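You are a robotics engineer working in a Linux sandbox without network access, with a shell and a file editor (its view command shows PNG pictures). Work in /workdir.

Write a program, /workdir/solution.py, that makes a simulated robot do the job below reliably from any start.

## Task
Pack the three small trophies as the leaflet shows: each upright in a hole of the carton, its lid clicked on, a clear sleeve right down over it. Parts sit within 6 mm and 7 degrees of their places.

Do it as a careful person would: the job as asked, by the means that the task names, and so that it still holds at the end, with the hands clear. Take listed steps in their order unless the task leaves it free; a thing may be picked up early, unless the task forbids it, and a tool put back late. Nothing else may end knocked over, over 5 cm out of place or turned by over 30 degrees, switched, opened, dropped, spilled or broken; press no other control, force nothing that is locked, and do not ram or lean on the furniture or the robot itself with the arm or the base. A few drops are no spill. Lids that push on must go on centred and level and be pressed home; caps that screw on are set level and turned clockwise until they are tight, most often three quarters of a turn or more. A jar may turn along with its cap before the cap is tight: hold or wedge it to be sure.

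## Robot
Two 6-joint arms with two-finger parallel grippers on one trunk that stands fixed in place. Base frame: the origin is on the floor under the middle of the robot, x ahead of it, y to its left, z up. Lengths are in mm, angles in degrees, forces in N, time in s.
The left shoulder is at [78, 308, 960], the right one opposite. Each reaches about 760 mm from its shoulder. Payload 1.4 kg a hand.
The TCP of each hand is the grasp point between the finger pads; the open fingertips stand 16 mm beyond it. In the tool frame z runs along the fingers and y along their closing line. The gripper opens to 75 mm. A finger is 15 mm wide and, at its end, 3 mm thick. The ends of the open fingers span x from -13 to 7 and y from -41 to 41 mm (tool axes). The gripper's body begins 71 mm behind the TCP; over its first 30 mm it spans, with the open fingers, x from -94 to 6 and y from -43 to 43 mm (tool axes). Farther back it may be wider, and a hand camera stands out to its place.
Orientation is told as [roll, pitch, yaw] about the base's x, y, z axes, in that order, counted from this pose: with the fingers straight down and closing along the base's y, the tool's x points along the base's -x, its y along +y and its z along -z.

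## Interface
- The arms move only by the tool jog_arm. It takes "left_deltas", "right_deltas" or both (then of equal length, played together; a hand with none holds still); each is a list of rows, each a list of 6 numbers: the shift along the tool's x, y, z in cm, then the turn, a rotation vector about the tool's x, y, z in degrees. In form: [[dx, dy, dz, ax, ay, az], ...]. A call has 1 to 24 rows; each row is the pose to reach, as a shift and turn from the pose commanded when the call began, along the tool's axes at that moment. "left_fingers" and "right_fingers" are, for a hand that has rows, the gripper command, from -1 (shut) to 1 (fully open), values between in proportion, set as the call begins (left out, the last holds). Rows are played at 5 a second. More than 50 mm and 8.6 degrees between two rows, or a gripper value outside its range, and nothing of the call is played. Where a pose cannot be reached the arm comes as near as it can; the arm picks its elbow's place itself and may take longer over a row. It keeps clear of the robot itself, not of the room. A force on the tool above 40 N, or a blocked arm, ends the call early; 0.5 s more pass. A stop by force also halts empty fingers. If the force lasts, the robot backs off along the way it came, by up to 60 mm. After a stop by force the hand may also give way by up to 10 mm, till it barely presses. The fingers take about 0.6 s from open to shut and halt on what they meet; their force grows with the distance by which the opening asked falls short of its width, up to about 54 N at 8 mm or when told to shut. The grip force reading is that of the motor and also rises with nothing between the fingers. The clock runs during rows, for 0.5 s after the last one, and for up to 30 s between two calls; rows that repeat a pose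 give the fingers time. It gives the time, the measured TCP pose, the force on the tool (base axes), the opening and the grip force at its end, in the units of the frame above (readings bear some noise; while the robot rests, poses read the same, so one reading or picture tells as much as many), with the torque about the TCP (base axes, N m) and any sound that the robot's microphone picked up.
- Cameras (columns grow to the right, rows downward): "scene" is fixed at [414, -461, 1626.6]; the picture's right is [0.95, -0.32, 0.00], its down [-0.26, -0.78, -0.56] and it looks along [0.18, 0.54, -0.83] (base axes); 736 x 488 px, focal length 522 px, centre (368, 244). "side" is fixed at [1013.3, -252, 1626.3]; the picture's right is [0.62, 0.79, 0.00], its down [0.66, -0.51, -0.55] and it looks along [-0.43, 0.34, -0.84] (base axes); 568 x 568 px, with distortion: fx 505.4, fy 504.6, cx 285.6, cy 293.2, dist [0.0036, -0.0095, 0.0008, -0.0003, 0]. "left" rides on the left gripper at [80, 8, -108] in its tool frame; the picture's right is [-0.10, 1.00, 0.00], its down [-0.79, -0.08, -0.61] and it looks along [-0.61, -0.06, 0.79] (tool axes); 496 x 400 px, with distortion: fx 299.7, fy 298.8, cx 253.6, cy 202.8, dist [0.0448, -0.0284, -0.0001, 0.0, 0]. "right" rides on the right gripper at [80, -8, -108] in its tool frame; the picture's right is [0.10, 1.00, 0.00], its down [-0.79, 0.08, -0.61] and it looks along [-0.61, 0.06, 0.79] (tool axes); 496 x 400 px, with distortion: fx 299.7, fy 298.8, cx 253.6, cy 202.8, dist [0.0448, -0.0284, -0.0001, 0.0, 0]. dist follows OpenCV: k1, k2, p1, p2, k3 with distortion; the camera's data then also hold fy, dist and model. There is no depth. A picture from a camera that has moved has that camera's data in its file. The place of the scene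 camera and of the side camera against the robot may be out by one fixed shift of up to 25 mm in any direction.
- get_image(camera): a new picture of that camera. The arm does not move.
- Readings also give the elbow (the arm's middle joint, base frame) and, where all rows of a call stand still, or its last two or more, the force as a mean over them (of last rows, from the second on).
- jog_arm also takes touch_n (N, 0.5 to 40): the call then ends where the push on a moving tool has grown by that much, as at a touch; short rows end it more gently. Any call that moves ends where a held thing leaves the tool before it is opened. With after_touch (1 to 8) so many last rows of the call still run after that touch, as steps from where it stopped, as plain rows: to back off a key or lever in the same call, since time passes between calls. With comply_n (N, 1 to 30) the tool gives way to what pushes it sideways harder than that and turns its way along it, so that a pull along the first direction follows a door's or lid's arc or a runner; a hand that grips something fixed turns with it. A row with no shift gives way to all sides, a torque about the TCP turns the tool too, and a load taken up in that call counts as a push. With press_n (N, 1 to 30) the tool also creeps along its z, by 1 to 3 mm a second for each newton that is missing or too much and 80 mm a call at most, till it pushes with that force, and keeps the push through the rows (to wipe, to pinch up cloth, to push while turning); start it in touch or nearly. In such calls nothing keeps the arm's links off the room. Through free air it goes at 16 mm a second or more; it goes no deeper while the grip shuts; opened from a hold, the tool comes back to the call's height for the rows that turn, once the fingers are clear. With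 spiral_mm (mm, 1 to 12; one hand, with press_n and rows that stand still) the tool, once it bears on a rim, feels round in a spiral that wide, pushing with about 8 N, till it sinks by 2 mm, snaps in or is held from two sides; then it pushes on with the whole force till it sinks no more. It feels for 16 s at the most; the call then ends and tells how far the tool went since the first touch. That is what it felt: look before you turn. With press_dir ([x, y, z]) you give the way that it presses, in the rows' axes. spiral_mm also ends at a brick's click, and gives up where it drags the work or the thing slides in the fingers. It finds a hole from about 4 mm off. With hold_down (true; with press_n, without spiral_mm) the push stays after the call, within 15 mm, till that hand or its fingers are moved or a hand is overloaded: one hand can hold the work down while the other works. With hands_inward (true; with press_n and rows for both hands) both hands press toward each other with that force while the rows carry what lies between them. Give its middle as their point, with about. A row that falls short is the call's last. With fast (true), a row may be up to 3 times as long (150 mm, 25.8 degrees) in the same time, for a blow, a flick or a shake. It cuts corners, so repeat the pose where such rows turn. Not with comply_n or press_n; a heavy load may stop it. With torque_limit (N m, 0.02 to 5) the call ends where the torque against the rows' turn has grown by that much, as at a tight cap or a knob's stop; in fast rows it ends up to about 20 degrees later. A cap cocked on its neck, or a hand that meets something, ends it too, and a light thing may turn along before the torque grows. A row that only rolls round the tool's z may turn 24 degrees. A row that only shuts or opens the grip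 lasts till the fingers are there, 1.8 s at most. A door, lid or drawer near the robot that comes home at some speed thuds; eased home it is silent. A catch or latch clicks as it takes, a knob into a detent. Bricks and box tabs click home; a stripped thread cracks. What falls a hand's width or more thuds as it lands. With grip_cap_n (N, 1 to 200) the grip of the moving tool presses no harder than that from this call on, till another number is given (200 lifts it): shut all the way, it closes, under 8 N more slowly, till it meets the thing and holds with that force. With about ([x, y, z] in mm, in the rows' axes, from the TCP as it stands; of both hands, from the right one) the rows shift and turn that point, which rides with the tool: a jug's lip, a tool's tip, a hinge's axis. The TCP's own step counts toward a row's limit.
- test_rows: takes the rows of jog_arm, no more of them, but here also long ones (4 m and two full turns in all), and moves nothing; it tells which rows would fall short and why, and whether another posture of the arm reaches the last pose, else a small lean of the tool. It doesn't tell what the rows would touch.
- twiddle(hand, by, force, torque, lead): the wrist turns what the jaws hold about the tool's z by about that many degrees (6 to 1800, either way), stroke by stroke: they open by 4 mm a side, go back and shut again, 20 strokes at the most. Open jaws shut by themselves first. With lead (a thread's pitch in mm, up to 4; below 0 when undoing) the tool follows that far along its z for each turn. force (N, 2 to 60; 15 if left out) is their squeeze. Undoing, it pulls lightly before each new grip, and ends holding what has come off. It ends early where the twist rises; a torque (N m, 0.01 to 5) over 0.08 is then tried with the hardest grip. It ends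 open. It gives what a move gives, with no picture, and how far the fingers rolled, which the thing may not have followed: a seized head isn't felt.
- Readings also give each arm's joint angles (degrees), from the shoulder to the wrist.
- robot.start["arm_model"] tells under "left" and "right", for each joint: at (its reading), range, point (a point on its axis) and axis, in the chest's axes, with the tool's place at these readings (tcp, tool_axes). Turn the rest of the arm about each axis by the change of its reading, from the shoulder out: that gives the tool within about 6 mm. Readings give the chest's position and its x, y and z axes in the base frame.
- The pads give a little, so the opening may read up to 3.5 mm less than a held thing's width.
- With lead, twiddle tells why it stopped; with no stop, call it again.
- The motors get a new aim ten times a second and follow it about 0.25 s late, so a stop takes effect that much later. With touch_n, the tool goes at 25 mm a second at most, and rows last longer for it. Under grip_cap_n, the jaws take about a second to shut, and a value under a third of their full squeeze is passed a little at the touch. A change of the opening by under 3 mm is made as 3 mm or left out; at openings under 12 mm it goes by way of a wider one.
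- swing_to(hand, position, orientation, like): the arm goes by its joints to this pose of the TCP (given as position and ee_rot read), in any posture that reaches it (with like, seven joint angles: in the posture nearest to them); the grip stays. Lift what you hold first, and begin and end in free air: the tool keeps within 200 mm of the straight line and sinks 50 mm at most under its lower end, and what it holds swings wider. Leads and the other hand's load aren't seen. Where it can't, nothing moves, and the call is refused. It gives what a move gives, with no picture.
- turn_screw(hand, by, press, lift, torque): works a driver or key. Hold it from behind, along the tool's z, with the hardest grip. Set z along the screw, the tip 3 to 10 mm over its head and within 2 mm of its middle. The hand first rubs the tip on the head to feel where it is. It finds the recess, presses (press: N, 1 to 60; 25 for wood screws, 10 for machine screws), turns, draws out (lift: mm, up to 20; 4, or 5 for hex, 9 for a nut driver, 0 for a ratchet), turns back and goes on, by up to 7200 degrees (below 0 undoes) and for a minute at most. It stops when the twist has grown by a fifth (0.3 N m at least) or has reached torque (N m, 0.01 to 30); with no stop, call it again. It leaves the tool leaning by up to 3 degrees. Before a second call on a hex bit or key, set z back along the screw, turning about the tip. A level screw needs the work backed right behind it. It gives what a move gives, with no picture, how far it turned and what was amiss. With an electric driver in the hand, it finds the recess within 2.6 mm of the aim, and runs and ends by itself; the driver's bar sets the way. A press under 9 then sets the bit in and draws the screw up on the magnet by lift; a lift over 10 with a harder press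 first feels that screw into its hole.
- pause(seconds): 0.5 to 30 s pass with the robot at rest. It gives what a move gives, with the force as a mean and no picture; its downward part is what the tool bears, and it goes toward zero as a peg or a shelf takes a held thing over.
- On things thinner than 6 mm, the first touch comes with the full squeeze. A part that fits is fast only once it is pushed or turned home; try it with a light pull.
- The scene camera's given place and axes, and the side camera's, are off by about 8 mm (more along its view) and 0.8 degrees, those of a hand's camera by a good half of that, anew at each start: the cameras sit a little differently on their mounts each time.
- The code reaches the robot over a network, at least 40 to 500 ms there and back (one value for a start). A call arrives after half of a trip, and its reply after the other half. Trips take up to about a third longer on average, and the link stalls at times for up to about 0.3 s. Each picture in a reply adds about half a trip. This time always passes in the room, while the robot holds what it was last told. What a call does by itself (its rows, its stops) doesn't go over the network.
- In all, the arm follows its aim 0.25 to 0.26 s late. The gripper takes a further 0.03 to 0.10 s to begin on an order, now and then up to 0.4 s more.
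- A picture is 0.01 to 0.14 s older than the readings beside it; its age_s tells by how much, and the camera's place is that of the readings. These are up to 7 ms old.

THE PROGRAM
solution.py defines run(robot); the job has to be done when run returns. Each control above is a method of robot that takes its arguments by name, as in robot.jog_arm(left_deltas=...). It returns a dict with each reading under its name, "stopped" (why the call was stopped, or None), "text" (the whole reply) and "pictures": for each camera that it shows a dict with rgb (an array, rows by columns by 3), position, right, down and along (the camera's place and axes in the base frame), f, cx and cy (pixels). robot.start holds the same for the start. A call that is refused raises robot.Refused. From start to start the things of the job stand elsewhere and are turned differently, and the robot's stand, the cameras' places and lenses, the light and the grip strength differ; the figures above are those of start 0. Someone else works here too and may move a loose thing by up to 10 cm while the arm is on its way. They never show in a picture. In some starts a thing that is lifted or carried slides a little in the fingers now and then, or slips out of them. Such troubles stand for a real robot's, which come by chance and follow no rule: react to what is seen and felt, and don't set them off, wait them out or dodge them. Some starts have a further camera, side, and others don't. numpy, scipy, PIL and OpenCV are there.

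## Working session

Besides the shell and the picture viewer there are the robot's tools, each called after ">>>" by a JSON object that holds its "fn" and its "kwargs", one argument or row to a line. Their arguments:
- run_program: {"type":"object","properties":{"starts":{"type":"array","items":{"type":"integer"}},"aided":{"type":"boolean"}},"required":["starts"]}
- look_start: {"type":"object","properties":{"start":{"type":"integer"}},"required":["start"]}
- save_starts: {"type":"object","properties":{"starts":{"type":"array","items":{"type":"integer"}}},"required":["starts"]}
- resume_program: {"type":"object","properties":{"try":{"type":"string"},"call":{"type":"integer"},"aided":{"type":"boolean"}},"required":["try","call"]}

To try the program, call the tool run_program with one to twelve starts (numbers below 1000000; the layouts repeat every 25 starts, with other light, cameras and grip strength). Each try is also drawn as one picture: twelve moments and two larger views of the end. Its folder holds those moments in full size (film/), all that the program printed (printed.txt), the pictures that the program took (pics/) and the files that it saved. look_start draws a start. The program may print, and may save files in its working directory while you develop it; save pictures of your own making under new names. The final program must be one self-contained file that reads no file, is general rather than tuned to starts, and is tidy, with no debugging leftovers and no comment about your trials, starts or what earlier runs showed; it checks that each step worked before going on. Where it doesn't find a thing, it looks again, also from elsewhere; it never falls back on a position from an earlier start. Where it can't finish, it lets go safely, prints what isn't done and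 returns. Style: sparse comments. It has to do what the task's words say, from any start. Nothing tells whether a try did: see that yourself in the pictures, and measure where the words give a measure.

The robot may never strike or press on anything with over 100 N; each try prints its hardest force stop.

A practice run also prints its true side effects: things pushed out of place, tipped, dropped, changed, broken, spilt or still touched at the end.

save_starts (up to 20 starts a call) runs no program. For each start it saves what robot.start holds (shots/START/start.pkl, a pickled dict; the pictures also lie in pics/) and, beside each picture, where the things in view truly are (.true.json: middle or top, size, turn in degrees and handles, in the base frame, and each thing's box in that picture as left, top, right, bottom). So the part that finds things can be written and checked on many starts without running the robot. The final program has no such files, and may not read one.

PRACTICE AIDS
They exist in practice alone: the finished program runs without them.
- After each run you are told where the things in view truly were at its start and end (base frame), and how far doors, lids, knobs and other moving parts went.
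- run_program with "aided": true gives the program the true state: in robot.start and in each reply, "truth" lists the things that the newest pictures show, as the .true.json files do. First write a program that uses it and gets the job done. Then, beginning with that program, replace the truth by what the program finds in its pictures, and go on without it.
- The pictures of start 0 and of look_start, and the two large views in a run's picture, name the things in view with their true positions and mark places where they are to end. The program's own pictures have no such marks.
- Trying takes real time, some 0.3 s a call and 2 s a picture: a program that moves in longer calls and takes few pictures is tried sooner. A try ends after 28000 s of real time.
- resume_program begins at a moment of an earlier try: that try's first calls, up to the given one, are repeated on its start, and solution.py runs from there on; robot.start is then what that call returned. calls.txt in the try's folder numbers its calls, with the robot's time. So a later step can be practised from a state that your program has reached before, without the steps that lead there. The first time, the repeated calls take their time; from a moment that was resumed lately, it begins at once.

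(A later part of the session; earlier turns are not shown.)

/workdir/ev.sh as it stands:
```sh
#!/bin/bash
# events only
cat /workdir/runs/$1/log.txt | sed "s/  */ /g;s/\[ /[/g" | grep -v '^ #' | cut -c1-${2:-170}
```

>>> {"fn": "run_program", "kwargs": {
  "starts": [204,205,209,211,213,217,218,219]
}}

```text
start 204: the program ran to its end; ended at 838 s after 578 calls; force stops 0; side effects: none; picture: runs/036_start204/film.png
truly, at the start (base frame, mm): three-cell carton middle [543.0, -112.0, 767.0], turned -99.0 degrees; small trophy middle [590.0, 275.0, 777.0], turned 169.0 degrees; clear sleeve middle [493.0, -387.0, 832.0], turned -77.0 degrees; small trophy middle [589.0, 194.0, 777.0], turned 6.0 degrees; clear sleeve middle [601.0, -399.0, 832.0], turned -91.0 degrees; small trophy middle [583.0, 113.0, 777.0], turned -174.0 degrees; clear sleeve middle [703.0, -416.0, 832.0], turned -112.0 degrees; small lid middle [513.0, -305.0, 771.0], turned -91.0 degrees; small lid middle [603.0, -307.0, 771.0], turned -91.0 degrees; small lid middle [693.0, -309.0, 771.0], turned -91.0 degrees; sleeve tray middle [601.0, -359.0, 754.0], turned -91.0 degrees; folded yellow t-shirt middle [598.0, -605.0, 800.0], turned -91.0 degrees; small crate middle [588.0, 194.0, 778.0], turned -92.0 degrees; folded yellow t-shirt middle [606.0, -600.0, 779.0], turned -90.0 degrees
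truly, at the end (base frame, mm): three-cell carton middle [536.0, -111.0, 767.0], turned -98.0 degrees; small trophy middle [523.0, -187.0, 827.0], turned 123.0 degrees; clear sleeve middle [525.0, -191.0, 854.0], turned -51.0 degrees; small trophy middle [547.0, -27.0, 827.0], turned 85.0 degrees; clear sleeve middle [548.0, -30.0, 854.0], turned -70.0 degrees; small trophy middle [533.0, -115.0, 827.0], turned -129.0 degrees; clear sleeve middle [534.0, -111.0, 854.0], turned -33.0 degrees; small lid middle [547.0, -31.0, 914.0], turned -31.0 degrees; small lid middle [536.0, -112.0, 914.0], turned -52.0 degrees; small lid middle [525.0, -191.0, 914.0], turned -61.0 degrees; champion plate middle [496.0, 427.0, 783.0], turned -91.0 degrees; slotted block middle [496.0, 427.0, 763.0], turned -91.0 degrees; two-handled cup middle [596.0, 416.0, 784.0], turned -91.0 degrees; knobbed lid middle [522.0, 546.0, 767.0], turned -91.0 degrees; sleeve tray middle [601.0, -359.0, 754.0], turned -91.0 degrees; small crate middle [588.0, 193.0, 778.0], turned -92.0 degrees
All three trophies are packed.

start 205: the program ran to its end; ended at 965 s after 540 calls; force stops 0; side effects: none; picture: runs/036_start205/film.png
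truly, at the start (base frame, mm): three-cell carton middle [361.0, 86.0, 750.0], turned -83.0 degrees; small trophy middle [369.0, 477.0, 760.0], turned 169.0 degrees; clear sleeve middle [324.0, -201.0, 815.0], turned -83.0 degrees; small trophy middle [368.0, 396.0, 760.0], turned 6.0 degrees; clear sleeve middle [425.0, -188.0, 815.0], turned -83.0 degrees; small trophy middle [361.0, 314.0, 760.0], turned -174.0 degrees; clear sleeve middle [526.0, -176.0, 815.0], turned -83.0 degrees; small lid middle [325.0, -108.0, 754.0], turned -83.0 degrees; small lid middle [414.0, -97.0, 754.0], turned -83.0 degrees; small lid middle [503.0, -86.0, 754.0], turned -83.0 degrees; small crate middle [366.0, 396.0, 761.0], turned -93.0 degrees; sleeve tray middle [420.0, -149.0, 737.0], turned -83.0 degrees; champion plate middle [261.0, 624.0, 766.0], turned -85.0 degrees; two-handled cup middle [361.0, 623.0, 767.0], turned -85.0 degrees; folded yellow t-shirt middle [470.0, -392.0, 783.0], turned -85.0 degrees; slotted block middle [261.0, 624.0, 745.0], turned -85.0 degrees
truly, at the end (base frame, mm): three-cell carton middle [361.0, 86.0, 750.0], turned -83.0 degrees; small trophy middle [366.0, 4.0, 809.0], turned -164.0 degrees; clear sleeve middle [361.0, 84.0, 837.0], turned -85.0 degrees; small trophy middle [361.0, 90.0, 809.0], turned 91.0 degrees; clear sleeve middle [351.0, 164.0, 837.0], turned -17.0 degrees; small trophy middle [347.0, 163.0, 809.0], turned -128.0 degrees; clear sleeve middle [371.0, 6.0, 837.0], turned -69.0 degrees; small lid middle [350.0, 166.0, 896.0], turned 21.0 degrees; small lid middle [361.0, 86.0, 896.0], turned 4.0 degrees; small lid middle [371.0, 5.0, 896.0], turned -62.0 degrees; folded yellow t-shirt middle [470.0, -392.0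, 783.0], turned -85.0 degrees; small crate middle [372.0, 398.0, 761.0], turned -94.0 degrees; folded yellow t-shirt middle [477.0, -385.0, 761.0], turned -84.0 degrees; folded yellow t-shirt middle [470.0, -394.0, 741.0], turned -86.0 degrees; two-handled cup middle [361.0, 623.0, 767.0], turned -85.0 degrees; sleeve tray middle [420.0, -149.0, 737.0], turned -83.0 degrees
Trying again: the trophy is not where it was.
All three trophies are packed.

start 209: the program ran to its end; ended at 1465 s after 822 calls; force stops 0; side effects: none; picture: runs/036_start209/film.png
truly, at the start (base frame, mm): three-cell carton middle [449.0, 337.0, 768.0], turned -71.0 degrees; small trophy middle [188.0, 627.0, 778.0], turned -150.0 degrees; clear sleeve middle [585.0, 61.0, 833.0], turned -45.0 degrees; small trophy middle [241.0, 565.0, 778.0], turned 47.0 degrees; clear sleeve middle [657.0, 133.0, 833.0], turned -45.0 degrees; small trophy middle [290.0, 500.0, 778.0], turned -133.0 degrees; clear sleeve middle [729.0, 206.0, 833.0], turned -45.0 degrees; small lid middle [528.0, 134.0, 772.0], turned -45.0 degrees; small lid middle [591.0, 198.0, 772.0], turned -45.0 degrees; small lid middle [655.0, 262.0, 772.0], turned -45.0 degrees; small crate middle [240.0, 564.0, 779.0], turned -51.0 degrees; two-handled cup middle [68.0, 713.0, 785.0], turned -46.0 degrees; champion plate middle [-10.0, 650.0, 784.0], turned -46.0 degrees; slotted block middle [-10.0, 650.0, 764.0], turned -46.0 degrees; upper deck middle [143.0, 822.0, 787.0], turned -46.0 degrees; packing leaflet middle [504.0, 776.0, 882.0], turned -44.0 degrees
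truly, at the end (base frame, mm): three-cell carton middle [447.0, 334.0, 768.0], turned -72.0 degrees; small trophy middle [417.0, 413.0, 828.0], turned 161.0 degrees; clear sleeve middle [472.0, 255.0, 855.0], turned -30.0 degrees; small trophy middle [443.0, 331.0, 828.0], turned -140.0 degrees; clear sleeve middle [422.0, 412.0, 855.0], turned -21.0 degrees; small trophy middle [468.0, 254.0, 828.0], turned -138.0 degrees; clear sleeve middle [446.0, 332.0, 855.0], turned -48.0 degrees; small lid middle [421.0, 411.0, 915.0], turned -9.0 degrees; small lid middle [472.0, 257.0, 915.0], turned -67.0 degrees; small lid middle [447.0, 334.0, 915.0], turned -67.0 degrees; small crate middle [260.0, 580.0, 779.0], turned -50.0 degrees
Trying again: no trophy can be reached.
Trying again: the trophy is not where it was.
Trying again: the lid is not where it was.
Trying again: the sleeve does not go home.
All three trophies are packed.

start 211: the program ran to its end; ended at 852 s after 517 calls; force stops 0; side effects: none; picture: runs/036_start211/film.png
truly, at the start (base frame, mm): three-cell carton middle [454.0, -48.0, 752.0], turned -88.0 degrees; small trophy middle [505.0, 338.0, 762.0], turned 168.0 degrees; clear sleeve middle [380.0, -324.0, 817.0], turned -93.0 degrees; small trophy middle [503.0, 257.0, 762.0], turned 5.0 degrees; clear sleeve middle [482.0, -330.0, 817.0], turned -93.0 degrees; small trophy middle [496.0, 176.0, 762.0], turned -175.0 degrees; clear sleeve middle [584.0, -336.0, 817.0], turned -93.0 degrees; small lid middle [397.0, -233.0, 756.0], turned -93.0 degrees; small lid middle [487.0, -238.0, 756.0], turned -93.0 degrees; small lid middle [577.0, -243.0, 756.0], turned -93.0 degrees; champion plate middle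 [405.0, 500.0, 768.0], turned -92.0 degrees; slotted block middle [405.0, 500.0, 748.0], turned -92.0 degrees; small crate middle [502.0, 257.0, 763.0], turned -93.0 degrees; sleeve tray middle [484.0, -290.0, 739.0], turned -93.0 degrees; two-handled cup middle [505.0, 487.0, 769.0], turned -92.0 degrees; folded yellow t-shirt middle [490.0, -534.0, 785.0], turned -92.0 degrees
truly, at the end (base frame, mm): three-cell carton middle [454.0, -48.0, 752.0], turned -88.0 degrees; small trophy middle [453.0, -126.0, 812.0], turned 138.0 degrees; clear sleeve middle [459.0, -128.0, 839.0], turned -63.0 degrees; small trophy middle [451.0, 38.0, 812.0], turned 80.0 degrees; clear sleeve middle [448.0, 33.0, 839.0], turned -56.0 degrees; small trophy middle [449.0, -47.0, 812.0], turned 175.0 degrees; clear sleeve middle [451.0, -47.0, 839.0], turned -40.0 degrees; small lid middle [457.0, -129.0, 899.0], turned -18.0 degrees; small lid middle [450.0, 33.0, 899.0], turned -33.0 degrees; small lid middle [453.0, -48.0, 899.0], turned -42.0 degrees; champion plate middle [405.0, 500.0, 768.0], turned -92.0 degrees; folded yellow t-shirt middle [490.0, -534.0, 785.0], turned -92.0 degrees; two-handled cup middle [505.0, 487.0, 769.0], turned -92.0 degrees; small crate middle [502.0, 257.0, 763.0], turned -93.0 degrees; slotted block middle [405.0, 500.0, 748.0], turned -92.0 degrees; sleeve tray middle [484.0, -290.0, 739.0], turned -93.0 degrees
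All three trophies are packed.

start 213: the program ran to its end; ended at 873 s after 572 calls; force stops 0; side effects: none; picture: runs/036_start213/film.png
truly, at the start (base frame, mm): three-cell carton middle [385.0, 1.0, 756.0], turned -93.0 degrees; small trophy middle [431.0, 394.0, 766.0], turned 168.0 degrees; clear sleeve middle [355.0, -279.0, 821.0], turned -89.0 degrees; small trophy middle [429.0, 313.0, 766.0], turned 5.0 degrees; clear sleeve middle [457.0, -277.0, 821.0], turned -89.0 degrees; small trophy middle [422.0, 232.0, 766.0], turned -175.0 degrees; clear sleeve middle [559.0, -275.0, 821.0], turned -89.0 degrees; small lid middle [365.0, -187.0, 760.0], turned -89.0 degrees; small lid middle [455.0, -185.0, 760.0], turned -89.0 degrees; small lid middle [545.0, -184.0, 760.0], turned -89.0 degrees; small crate middle [428.0, 313.0, 767.0], turned -93.0 degrees; champion plate middle [363.0, 543.0, 772.0], turned -90.0 degrees; slotted block middle [363.0, 543.0, 752.0], turned -90.0 degrees; two-handled cup middle [463.0, 534.0, 773.0], turned -90.0 degrees; sleeve tray middle [456.0, -237.0, 743.0], turned -89.0 degrees; folded yellow t-shirt middle [484.0, -487.0, 789.0], turned -90.0 degrees
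truly, at the end (base frame, mm): three-cell carton middle [385.0, 1.0, 756.0], turned -93.0 degrees; small trophy middle [381.0, -3.0, 816.0], turned -134.0 degrees; clear sleeve middle [382.0, -1.0, 843.0], turned -53.0 degrees; small trophy middle [390.0, 86.0, 816.0], turned 76.0 degrees; clear sleeve middle [378.0, -81.0, 843.0], turned -63.0 degrees; small trophy middle [378.0, -76.0, 816.0], turned 120.0 degrees; clear sleeve middle [386.0, 81.0, 843.0], turned -73.0 degrees; small lid middle [389.0, 82.0, 903.0], turned -33.0 degrees; small lid middle [380.0, -80.0, 903.0], turned -40.0 degrees; small lid middle [384.0, 1.0, 903.0], turned -33.0 degrees; small crate middle [428.0, 313.0, 767.0], turned -93.0 degrees; folded yellow t-shirt middle [484.0, -487.0, 789.0], turned -90.0 degrees; folded yellow t-shirt middle [492.0, -481.0, 768.0], turned -88.0 degrees; champion plate middle [363.0, 543.0, 772.0], turned -90.0 degrees; two-handled cup middle [463.0, 534.0, 773.0], turned -90.0 degrees; folded yellow t-shirt middle [484.0, -490.0, 747.0], turned -91.0 degrees
Trying again: the trophy is not where it was.
Trying again: the trophy is not where it was.
All three trophies are packed.

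start 217: the program ran to its end; ended at 847 s after 590 calls; force stops 0; side effects: none; picture: runs/036_start217/film.png
truly, at the start (base frame, mm): three-cell carton middle [556.0, -113.0, 762.0], turned -91.0 degrees; small trophy middle [616.0, 273.0, 772.0], turned 161.0 degrees; clear sleeve middle [511.0, -400.0, 827.0], turned -93.0 degrees; small trophy middle [604.0, 193.0, 772.0], turned -1.0 degrees; clear sleeve middle [613.0, -405.0, 827.0], turned -93.0 degrees; small trophy middle [587.0, 113.0, 772.0], turned 179.0 degrees; clear sleeve middle [715.0, -410.0, 827.0], turned -93.0 degrees; small lid middle [528.0, -309.0, 766.0], turned -93.0 degrees; small lid middle [618.0, -313.0, 766.0], turned -93.0 degrees; small lid middle [708.0, -317.0, 766.0], turned -93.0 degrees; folded yellow t-shirt middle [555.0, -601.0, 795.0], turned -96.0 degrees; folded yellow t-shirt middle [563.0, -596.0, 774.0], turned -95.0 degrees; sleeve tray middle [615.0, -365.0, 749.0], turned -93.0 degrees; folded yellow t-shirt middle [555.0, -603.0, 753.0], turned -97.0 degrees
truly, at the end (base frame, mm): three-cell carton middle [482.0, -128.0, 762.0], turned -87.0 degrees; small trophy middle [483.0, -208.0, 821.0], turned 160.0 degrees; clear sleeve middle [489.0, -209.0, 849.0], turned -67.0 degrees; small trophy middle [478.0, -44.0, 821.0], turned 76.0 degrees; clear sleeve middle [477.0, -47.0, 849.0], turned -55.0 degrees; small trophy middle [485.0, -126.0, 821.0], turned 31.0 degrees; clear sleeve middle [479.0, -129.0, 849.0], turned -78.0 degrees; small lid middle [487.0, -209.0, 909.0], turned -63.0 degrees; small lid middle [481.0, -129.0, 909.0], turned -55.0 degrees; small lid middle [477.0, -48.0, 909.0], turned -44.0 degrees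; champion plate middle [549.0, 436.0, 778.0], turned -96.0 degrees; slotted block middle [549.0, 436.0, 757.0], turned -96.0 degrees; folded yellow t-shirt middle [555.0, -601.0, 795.0], turned -96.0 degrees; two-handled cup middle [647.0, 416.0, 779.0], turned -96.0 degrees; sleeve tray middle [615.0, -365.0, 749.0], turned -93.0 degrees
Trying again: the carton is nowhere to be seen.
All three trophies are packed.

start 218: the program ran to its end; ended at 1051 s after 612 calls; force stops 0; side effects: none; picture: runs/036_start218/film.png
truly, at the start (base frame, mm): three-cell carton middle [535.0, -74.0, 765.0], turned -110.0 degrees; small trophy middle [573.0, 307.0, 775.0], turned 166.0 degrees; clear sleeve middle [468.0, -363.0, 830.0], turned -95.0 degrees; small trophy middle [568.0, 226.0, 775.0], turned 3.0 degrees; clear sleeve middle [570.0, -373.0, 830.0], turned -95.0 degrees; small trophy middle [557.0, 146.0, 775.0], turned -177.0 degrees; clear sleeve middle [671.0, -382.0, 830.0], turned -95.0 degrees; small lid middle [488.0, -273.0, 769.0], turned -95.0 degrees; small lid middle [578.0, -281.0, 769.0], turned -95.0 degrees; small lid middle [668.0, -289.0, 769.0], turned -95.0 degrees; champion plate middle [485.0, 463.0, 781.0], turned -93.0 degrees; slotted block middle [485.0, 463.0, 761.0], turned -93.0 degrees; two-handled cup middle [584.0, 448.0, 782.0], turned -93.0 degrees; small crate middle [566.0, 226.0, 776.0], turned -95.0 degrees; sleeve tray middle [573.0, -333.0, 752.0], turned -95.0 degrees; knobbed lid middle [515.0, 582.0, 765.0], turned -93.0 degrees
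truly, at the end (base frame, mm): three-cell carton middle [533.0, -74.0, 765.0], turned -110.0 degrees; small trophy middle [500.0, -149.0, 824.0], turned 168.0 degrees; clear sleeve middle [504.0, -149.0, 852.0], turned -68.0 degrees; small trophy middle [562.0, 6.0, 824.0], turned 84.0 degrees; clear sleeve middle [559.0, 3.0, 852.0], turned -79.0 degrees; small trophy middle [528.0, -72.0, 824.0], turned 160.0 degrees; clear sleeve middle [531.0, -75.0, 852.0], turned -25.0 degrees; small lid middle [561.0, 2.0, 912.0], turned -34.0 degrees; small lid middle [504.0, -150.0, 912.0], turned -55.0 degrees; small lid middle [533.0, -74.0, 912.0], turned -48.0 degrees; champion plate middle [485.0, 463.0, 781.0], turned -93.0 degrees; slotted block middle [485.0, 463.0, 761.0], turned -93.0 degrees; two-handled cup middle [584.0, 448.0, 782.0], turned -93.0 degrees; small crate middle [566.0, 227.0, 776.0], turned -95.0 degrees; sleeve tray middle [573.0, -333.0, 752.0], turned -95.0 degrees; folded yellow t-shirt middle [554.0, -572.0, 798.0], turned -92.0 degrees
Trying again: a sleeve slipped from the right hand.
Trying again: a sleeve slipped from the right hand.
All three trophies are packed.

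start 219: the program ran to its end; ended at 938 s after 635 calls; force stops 0; side effects: none; picture: runs/036_start219/film.png
truly, at the start (base frame, mm): three-cell carton middle [405.0, -23.0, 757.0], turned -91.0 degrees; small trophy middle [380.0, 354.0, 767.0], turned 171.0 degrees; clear sleeve middle [365.0, -316.0, 822.0], turned -93.0 degrees; small trophy middle [382.0, 273.0, 767.0], turned 8.0 degrees; clear sleeve middle [467.0, -321.0, 822.0], turned -93.0 degrees; small trophy middle [379.0, 191.0, 767.0], turned -172.0 degrees; clear sleeve middle [569.0, -326.0, 822.0], turned -93.0 degrees; small lid middle [382.0, -225.0, 761.0], turned -93.0 degrees; small lid middle [472.0, -229.0, 761.0], turned -93.0 degrees; small lid middle [562.0, -233.0, 761.0], turned -93.0 degrees; small crate middle [381.0, 273.0, 768.0], turned -90.0 degrees; champion plate middle [325.0, 505.0, 773.0], turned -90.0 degrees; slotted block middle [325.0, 505.0, 753.0], turned -90.0 degrees; two-handled cup middle [425.0, 496.0, 774.0], turned -90.0 degrees; sleeve tray middle [469.0, -281.0, 744.0], turned -93.0 degrees; knobbed lid middle [349.0, 625.0, 757.0], turned -90.0 degrees
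truly, at the end (base frame, mm): three-cell carton middle [405.0, -23.0, 757.0], turned -91.0 degrees; small trophy middle [400.0, -104.0, 817.0], turned 175.0 degrees; clear sleeve middle [404.0, -104.0, 844.0], turned -62.0 degrees; small trophy middle [403.0, -28.0, 817.0], turned -112.0 degrees; clear sleeve middle [406.0, 57.0, 844.0], turned -49.0 degrees; small trophy middle [402.0, 59.0, 817.0], turned 163.0 degrees; clear sleeve middle [403.0, -23.0, 844.0], turned -49.0 degrees; small lid middle [404.0, -24.0, 904.0], turned -49.0 degrees; small lid middle [407.0, 57.0, 904.0], turned 28.0 degrees; small lid middle [404.0, -105.0, 904.0], turned -47.0 degrees; small crate middle [381.0, 273.0, 768.0], turned -90.0 degrees; champion plate middle [325.0, 505.0, 773.0], turned -90.0 degrees; two-handled cup middle [425.0, 496.0, 774.0], turned -90.0 degrees; folded yellow t-shirt middle [447.0, -525.0, 790.0], turned -89.0 degrees; folded yellow t-shirt middle [455.0, -519.0, 769.0], turned -88.0 degrees; slotted block middle [325.0, 505.0, 753.0], turned -90.0 degrees
Trying again: the trophy is not where it was.
Trying again: the trophy is not where it was.
Trying again: the lid is not where it was.
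All three trophies are packed.
```

```bash
cd /workdir && cp -r src /tmp/src_036 && for s in 205 209 213 217 218 219; do echo "--- $s"; ./ev.sh 036_start$s 150 | grep -B3 '^Trying' | grep -v '^ cal'; done
```

```text
--- 205
== advance trophy #106 t=None
== grasp left trophy [442. 392.5 747.7] ax[-1. 0.04 0.08] m0.38 n544 e5.0 h15 tilt -80 q [-13.06 42.59 98.28 33.9 88.54 -15.54]
 track#111 trophy [442. 392.5 747.7] ax[-1. 0.04 0.08] m0.25 n86 e0.8 moved [0. 0. 0.] 0.0deg 0.2s
Trying again: the trophy is not where it was.
--- 209
 track#202 carton [448.4 336.4 747.9] ax[-0. -0. 1.] m0.51 n283 e5.0 moved [-0.4 -0.3 0.1] 0.1deg 0.4s
 seated? trophy 0 [0.4 -0. 0.2] 0.8 True
== advance trophy #202 t=None
Trying again: no trophy can be reached.
--
== advance trophy #285 t=619.1
== grasp left trophy [301.8 185.2 756.7] ax[0.21 0.61 0.76] m0.27 n86 e1.1 h143 tilt 40 q [-2.69 9.55 121.09 49.9 89.84 68.51]
 track#290 trophy [301.8 185.2 756.7] ax[0.21 0.61 0.76] m0.07 n139 e-1.1 moved [0. 0. 0.] 0.0deg 0.2s
Trying again: the trophy is not where it was.
--
 track#513 sleeve [468.6 257.4 951.3] ax[0.01 -0. 1. ] m0.69 n143 e6.4 moved [0. 0. 0.] 0.0deg 0.5s
 track#513 carton [445.2 334.1 750.5] ax[0. 0. 1.] m0.48 n135 e3.0 moved [0. 0. 0.] 0.0deg 0.5s
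 track#513 lid2 [475. 258.5 896.1] ax[-0. 0.02 1. ] m0.22 n174 e0.7 moved [0. 0. 0.] 0.0deg 0.5s
Trying again: the lid is not where it was.
--
 track#732 sleeve [449.3 332.2 872.5] ax[-0. -0. 1.] m0.45 n140 e3.6 moved [-0. -1. 0.] 0.5deg 0.4s
 track#732 carton [447. 332.5 748.8] ax[-0. -0.01 1. ] m0.66 n152 e5.4 moved [-0.1 0.1 -0.1] 0.0deg 0.4s
 creep (98, 80) False [5.2 1. 95.2] #737
Trying again: the sleeve does not go home.
--- 213
== advance trophy #153 t=None
== grasp left trophy [360.4 397.2 753.4] ax[1. -0.05 0.08] m0.33 n548 e4.0 h14 tilt 85 q [-14.69 37.48 107.13 35.83 90.14 -17.83]
 track#158 trophy [360.4 397.2 753.4] ax[1. -0.05 0.08] m0.24 n152 e1.0 moved [0. 0. 0.] 0.0deg 0.2s
Trying again: the trophy is not where it was.
--
== advance trophy #183 t=332.1
== grasp left trophy [360.7 399.5 753.5] ax[0.99 -0.08 0.08] m0.40 n443 e5.2 h14 tilt 85 q [-14.81 37.57 106.96 35.96 90.19 -19.19]
 track#187 trophy [360.7 399.5 753.5] ax[0.99 -0.08 0.08] m0.24 n155 e1.0 moved [0. 0. 0.] 0.0deg 0.2s
Trying again: the trophy is not where it was.
--- 217
 lid [528.6 -312. 744.9] ax[-0. 0. 1.] m0.53 n196 e5.1
Trying again: the carton is nowhere to be seen.
--- 218
== advance sleeve #355 t=None
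== grasp right sleeve [469.9 -361.9 750.6] ax[-0. 0. 1.] m0.48 n649 e8.5 h151 tilt 50 q [-9.17 4.34 131.41 -5.77 88.16 -1.59]
 track#360 sleeve [469.3 -362.1 751.7] ax[0. 0. 1.] m0.42 n184 e3.7 moved [-0.6 -0.2 1.1] 0.2deg 0.2s
Trying again: a sleeve slipped from the right hand.
--
== advance sleeve #392 t=688.6
== grasp right sleeve [469.6 -361.9 750.7] ax[-0. 0. 1.] m0.46 n520 e7.1 h151 tilt 50 q [-9.18 4.28 131.44 -5.72 88.16 -1.6 ]
 track#396 sleeve [469.8 -360.4 751.9] ax[0. 0. 1.] m0.43 n187 e3.8 moved [0.2 1.5 1.2] 0.1deg 0.2s
Trying again: a sleeve slipped from the right hand.
--- 219
== advance trophy #156 t=None
== grasp left trophy [455.2 272.3 755.4] ax[-1. 0. 0.09] m0.39 n439 e4.8 h15 tilt -80 q [3.85 42.72 95.9 36.58 90.3 3.66]
 track#161 trophy [455.2 272.3 755.4] ax[-1. 0. 0.09] m0.26 n86 e0.9 moved [0. 0. 0.] 0.0deg 0.1s
Trying again: the trophy is not where it was.
--
== advance trophy #186 t=312.7
== grasp left trophy [456. 271.6 755.8] ax[-1. 0.01 0.09] m0.41 n473 e5.4 h16 tilt -75 q [4.09 38.86 102.63 28.78 90.6 3.57]
 track#190 trophy [456. 271.6 755.8] ax[-1. 0.01 0.09] m0.23 n86 e0.7 moved [0. 0. 0.] 0.0deg 0.1s
Trying again: the trophy is not where it was.
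--
== advance lid #323 t=None
== grasp right lid [473.5 -230.1 742.7] ax[-0. 0. 1.] m0.32 n61 e1.3 h38 tilt 42 q [16.81 29.29 125.46 -9.86 114.81 30.85]
 track#328 lid [473.5 -230.1 742.7] ax[-0. 0. 1.] m0.08 n183 e-1.0 moved [0. 0. 0.] 0.0deg 0.2s
Trying again: the lid is not where it was.
```

View /workdir/runs/036_start218/film.png

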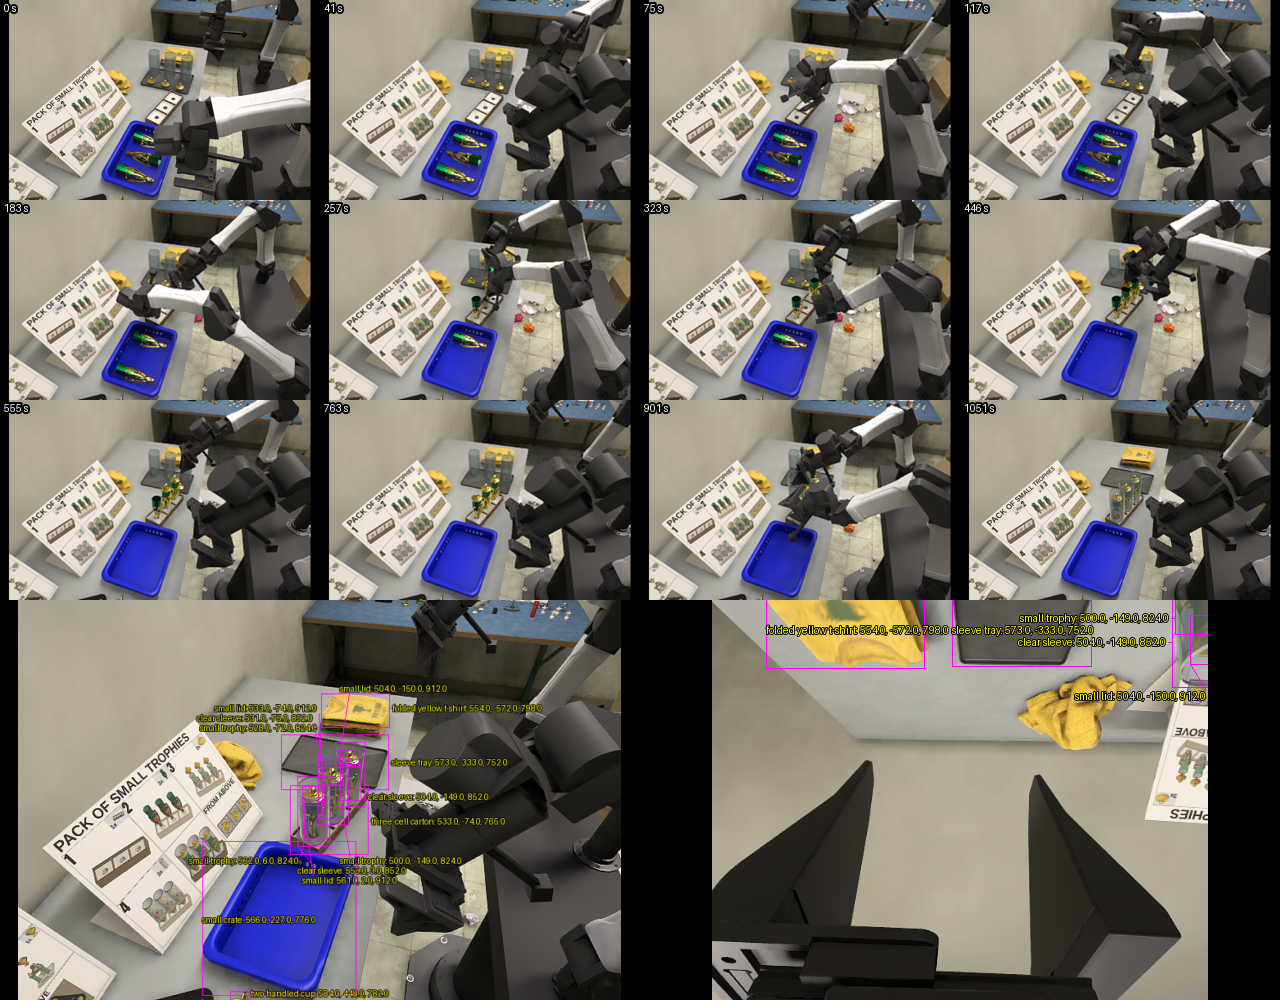

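```bash
cd /workdir && cat seg.sh; ./seg.sh 036_start218 360 368; ./seg.sh 036_start218 396 404; ./ev.sh 036_start218 150 | grep 'grasp right sleeve'; echo; ./ev.sh 036_start209 130 | grep -v -E '^ (track|creep|seated|sleeve|lid|crate|cal)' | head -60
```

```text
#!/bin/bash
# seg.sh run from to [width] : log lines between call numbers
awk -v a=$2 -v b=$3 '{ if (match($0,/^  #[0-9]+/)) n=substr($0,4,RLENGTH-3)+0; if (n>=a && n<=b) print }' /workdir/runs/$1/log.txt | sed "s/'left_fingers'/f/;s/'right_fingers'/f/;s/'grip_cap_n'/cap/;s/  */ /g;s/\[ /[/g;s/, / /g;s/ t=[0-9.]*//;s/ [0-9.]*s$//" | grep -v ' pic ' | cut -c1-${4:-170}
 track#360 sleeve [469.3 -362.1 751.7] ax[0. 0. 1.] m0.42 n184 e3.7 moved [-0.6 -0.2 1.1] 0.2deg
 #361 r 3 p [450.0 -357.0 902.0] F [-2.0 0.2 -0.5] gap 74.8 0.1 
 #362 r 1 p [450.8 -356.9 903.9] F [0.2 -0.5 -1.8] gap 74.8 0.0 
 # settle 1 [-0.3 -0.6 -2.2] -> [0.6 -0.5 -0.3]
 #363 r 4 p [467.8 -359.2 886.4] F [-6.6 -0.1 -0.2] gap 74.8 0.0 
 #364 r 1 p [472.0 -359.9 890.5] F [-7.3 -1.1 -1.6] gap 74.8 0.1 
 #365 r 1 p [468.9 -358.6 886.2] F [-4.2 0.3 -0.3] gap 74.8 0.1 
 # settle 2 [-1.4 -0.5 -1.9] -> [-0.3 0.2 -2.1]
 #366 r 1 {cap: 16 f: -1.0} p [468.5 -358.8 886.2] F [-0.3 -0.1 -0.3] gap 72.5 15.4 
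 #367 r 5 p [469.1 -360.6 925.8] F [1.6 0.8 0.4] gap 57.4 0.0 stopped in row 5 (right hand): the held thing left the tool; the commanded pose is now the measured one {'st
Trying again: a sleeve slipped from the right hand.
== survey (False,) {}
 #368 r 11 p [359.5 -361.7 1089.9] F [-1.7 2.5 -4.1] gap 0.0 40.7 
 track#396 sleeve [469.8 -360.4 751.9] ax[0. 0. 1.] m0.43 n187 e3.8 moved [0.2 1.5 1.2] 0.1deg
 #397 r 4 p [449.5 -354.7 904.0] F [-2.3 -1.0 1.4] gap 75.0 0.1 
 #398 r 4 p [468.3 -356.5 887.4] F [-1.8 0.2 -0.4] gap 75.0 0.2 
 #399 r 1 p [470.2 -357.3 888.2] F [-1.6 -0.4 0.8] gap 75.0 0.1 
 # settle 1 [-1.3 0.7 -1.1] -> [0.6 0.5 -0.3]
 #400 r 1 {cap: 16 f: -1.0} p [471.0 -357.7 888.2] F [-1.3 0.1 0.0] gap 72.1 14.2 
 #401 r 5 p [470.7 -359.0 927.3] F [-1.3 1.2 -0.9] gap 42.3 0.1 stopped in row 5 (right hand): the held thing left the tool; the commanded pose is now the measured one {'
Trying again: a sleeve slipped from the right hand.
== survey (True,) {}
 #402 r 8 p [360.8 -361.1 1091.6] F [-2.6 -0.1 -4.7] gap 0.0 16.3 
 #403 l 14 {f: 1.0} p [448.0 190.8 970.4] F [-4.8 6.3 -0.4] gap 74.5 0.1 
== grasp right sleeve [469.9 -361.9 750.6] ax[-0. 0. 1.] m0.48 n649 e8.5 h151 tilt 50 q [-9.17 4.34 131.41 -5.77 88.16 -1.59]
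== grasp right sleeve [469.6 -361.9 750.7] ax[-0. 0. 1.] m0.46 n520 e7.1 h151 tilt 50 q [-9.18 4.28 131.44 -5.72 88.16 -1.6 ]
== grasp right sleeve [467.7 -359.2 750.6] ax[-0. -0. 1.] m0.44 n616 e7.2 h151 tilt 45 q [-8.74 5.79 126.33 2.85 88.54 -1.38]
== grasp right sleeve [572.2 -370.8 751.1] ax[-0. 0. 1.] m0.39 n681 e6.4 h150 tilt 65 q [-8.22 22.1 121.87 -29.05 88.69 -0.7 ]
== grasp right sleeve [674. -378.7 751.2] ax[0. 0. 1.] m0.42 n639 e6.9 h150 tilt 55 q [-7.43 43.56 77.65 3.82 89.43 -0.4 ]

== survey (False,) {}
 carton [449.4 336.3 747.9] ax[0. -0. 1.] m0.55 n1830 e14.1
 trophy [298.8 612.3 764.9] ax[-0.78 -0.62 0.09] m0.34 n656 e4.7
 trophy [132.2 583.2 767. ] ax[0.77 0.64 0.06] m0.35 n541 e4.3
 trophy [232.6 454.5 766.3] ax[0.78 0.62 0.08] m0.37 n408 e4.3
== advance trophy #59 t=132.0
== grasp left trophy [232.6 454.5 766.3] ax[0.78 0.62 0.08] m0.37 n408 e4.3 h141 tilt 95 q [-40.3 35.46 104.94 30.17 89.71 -2.15]
== advance trophy #69 t=177.3
== grasp right trophy [446.5 256.2 899.7] ax[-0.41 0.77 -0.5 ] m0.46 n82 e2.8 h8 tilt -120 q [50.29 59.46 84.39 -50.43 79.45 56.74
== advance trophy #85 t=212.0
== grasp left trophy [516.2 204.5 921.5] ax[-0.52 0.82 -0.25] m0.58 n114 e4.4 h143 tilt 40 q [-29.35 31.84 121.1 19.85 25.89 97.47
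== advance trophy #99 t=242.1
== set_in left cell 2 q [5.31 11.32 119.3 9.3 88.89 -1.51]
== advance trophy #129 t=None
== grasp left trophy [132.2 583.2 767. ] ax[0.77 0.64 0.06] m0.35 n541 e4.3 h141 tilt 95 q [-63.2 44.21 89.7 38.47 86.6 -23.2 ]
== advance trophy #142 t=318.5
== grasp right trophy [508.4 280.9 914.9] ax[0.41 -0.11 0.91] m0.41 n86 e2.3 h13 tilt 90 q [45.92 66.78 55.1 -27.34 69.69 22.95]
== advance trophy #159 t=352.6
== grasp left trophy [486.2 190.2 904.5] ax[-0.34 0.44 0.83] m0.45 n122 e3.2 h143 tilt 30 q [-3.21 -11.44 120.93 18.21 71.44 22.22
== advance trophy #171 t=377.7
== set_in left cell 0 q [-17.33 8.93 117.47 23.25 89.53 -0.69]
== advance trophy #202 t=None
Trying again: no trophy can be reached.
== survey (False,) {}
 carton [448.4 336.3 747.5] ax[0. -0. 1.] m0.61 n818 e11.1
 trophy [474.3 254.3 750.5] ax[0.01 0.03 1. ] m0.74 n231 e8.9
 trophy0 [423.8 413.2 750. ] ax[0. -0. 1.] m0.66 n198 e7.1
 trophy [303.2 617.1 765.8] ax[-0.78 -0.62 0.08] m0.38 n539 e5.1
== advance trophy #229 t=501.4
== grasp left trophy [474.3 254.3 750.5] ax[0.01 0.03 1. ] m0.74 n231 e8.9 h143 tilt 15 q [4.81 29.86 85.78 49.8 90.52 9.73]
== advance trophy #239 t=536.1
== set_in left cell 2 q [5.62 29.7 86.27 49.22 89.65 -1.59]
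== advance trophy #269 t=None
== grasp left trophy [303.2 617.1 765.8] ax[-0.78 -0.62 0.08] m0.38 n539 e5.1 h15 tilt -80 q [-52.04 41.5 95.27 37.93 88.68 -13.85
== advance trophy #280 t=605.1
== put_down
== advance trophy #285 t=619.1
== grasp left trophy [301.8 185.2 756.7] ax[0.21 0.61 0.76] m0.27 n86 e1.1 h143 tilt 40 q [-2.69 9.55 121.09 49.9 89.84 68.51]
Trying again: the trophy is not where it was.
== survey (False,) {}
 carton [447.6 335.1 747.5] ax[0. -0. 1.] m0.46 n716 e6.5
 trophy [289.1 157.8 756. ] ax[0.29 0.95 0.1 ] m0.65 n442 e10.2
 trophy2 [473.2 258.2 749.8] ax[0.01 0.01 1. ] m0.67 n317 e9.1
 trophy0 [422.3 412.6 750.3] ax[0.01 0. 1. ] m0.65 n336 e8.9
== advance trophy #315 t=678.6
== grasp left trophy [289.1 157.8 756. ] ax[0.29 0.95 0.1 ] m0.65 n442 e10.2 h141 tilt 85 q [-6.55 22.52 130.69 26.62 90.45 66.21]
== advance trophy #323 t=709.8
== set_in left cell 1 q [14.96 23.93 152.84 -78. 145.24 7.1 ]
== advance lid #359 t=None
== grasp left lid [528.4 135.5 751.4] ax[-0. 0. 1.] m0.39 n278 e3.9 h38 tilt 36 q [19.34 39.14 102.41 2.43 89.99 0.01]
== advance lid #368 t=784.5
== set_in left cell 0 q [-17.62 1.87 117.09 25.42 89.11 -0.91]
== advance lid #400 t=None
== grasp left lid [593.2 198.8 751.7] ax[-0. -0. 1.] m0.52 n262 e5.8 h38 tilt 39 q [14.94 48.34 85.82 11.21 109.26 25.54]
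== advance lid #413 t=854.3
== set_in left cell 2 q [5.63 7.47 112.02 22.45 90.6 2.08]
== advance lid #448 t=None
== grasp left lid [656.8 263.3 752.2] ax[0. 0. 1.] m0.51 n286 e5.9 h38 tilt 45 q [8.88 58.56 68.81 14.27 115.48 28.56]
== advance lid #459 t=926.9
== set_in left cell 1 q [-6.04 -2.01 125.67 12.43 88.56 -0.33]
```

```bash
cd /workdir && cat fails.py; OMP_NUM_THREADS=1 python3 fails.py "{'036_start205':[111],'036_start213':[158],'036_start219':[161,328],'036_start218':[360]}"
```

```text
exec(open('ld.py').read())
ims=[]
for run,only in eval(sys.argv[1]).items():
  for sn,J,V,T in tracks(run,only):
    b=[t.frame for t in T]
    for t,p in zip(T,sn['priors']): locate(t,V,p,J.things)
    fit(T,V,sn['priors'],J.things,4)
    for t,f in zip(T,b): print(run,sn['n'],t.kind,round(t.match,2),t.seen,(t.frame-f)[:3,3])
    ims+=[label(overlay(v,T,J.things,1),f'{run} {sn["n"]}') for v in V]
tile(ims,min(4,len(ims)))
036_start205 111 trophy 0.25 86 [-0.64 -0.93  0.07]
036_start213 158 trophy 0.24 152 [-1.12  1.17 -0.87]
036_start219 161 trophy 0.26 86 [ 3.03  1.68 -1.49]
036_start219 328 lid 0.08 183 [ -4.86 -11.86   1.54]
036_start218 360 sleeve 0.42 184 [-0.64 -0.25  1.07]
```

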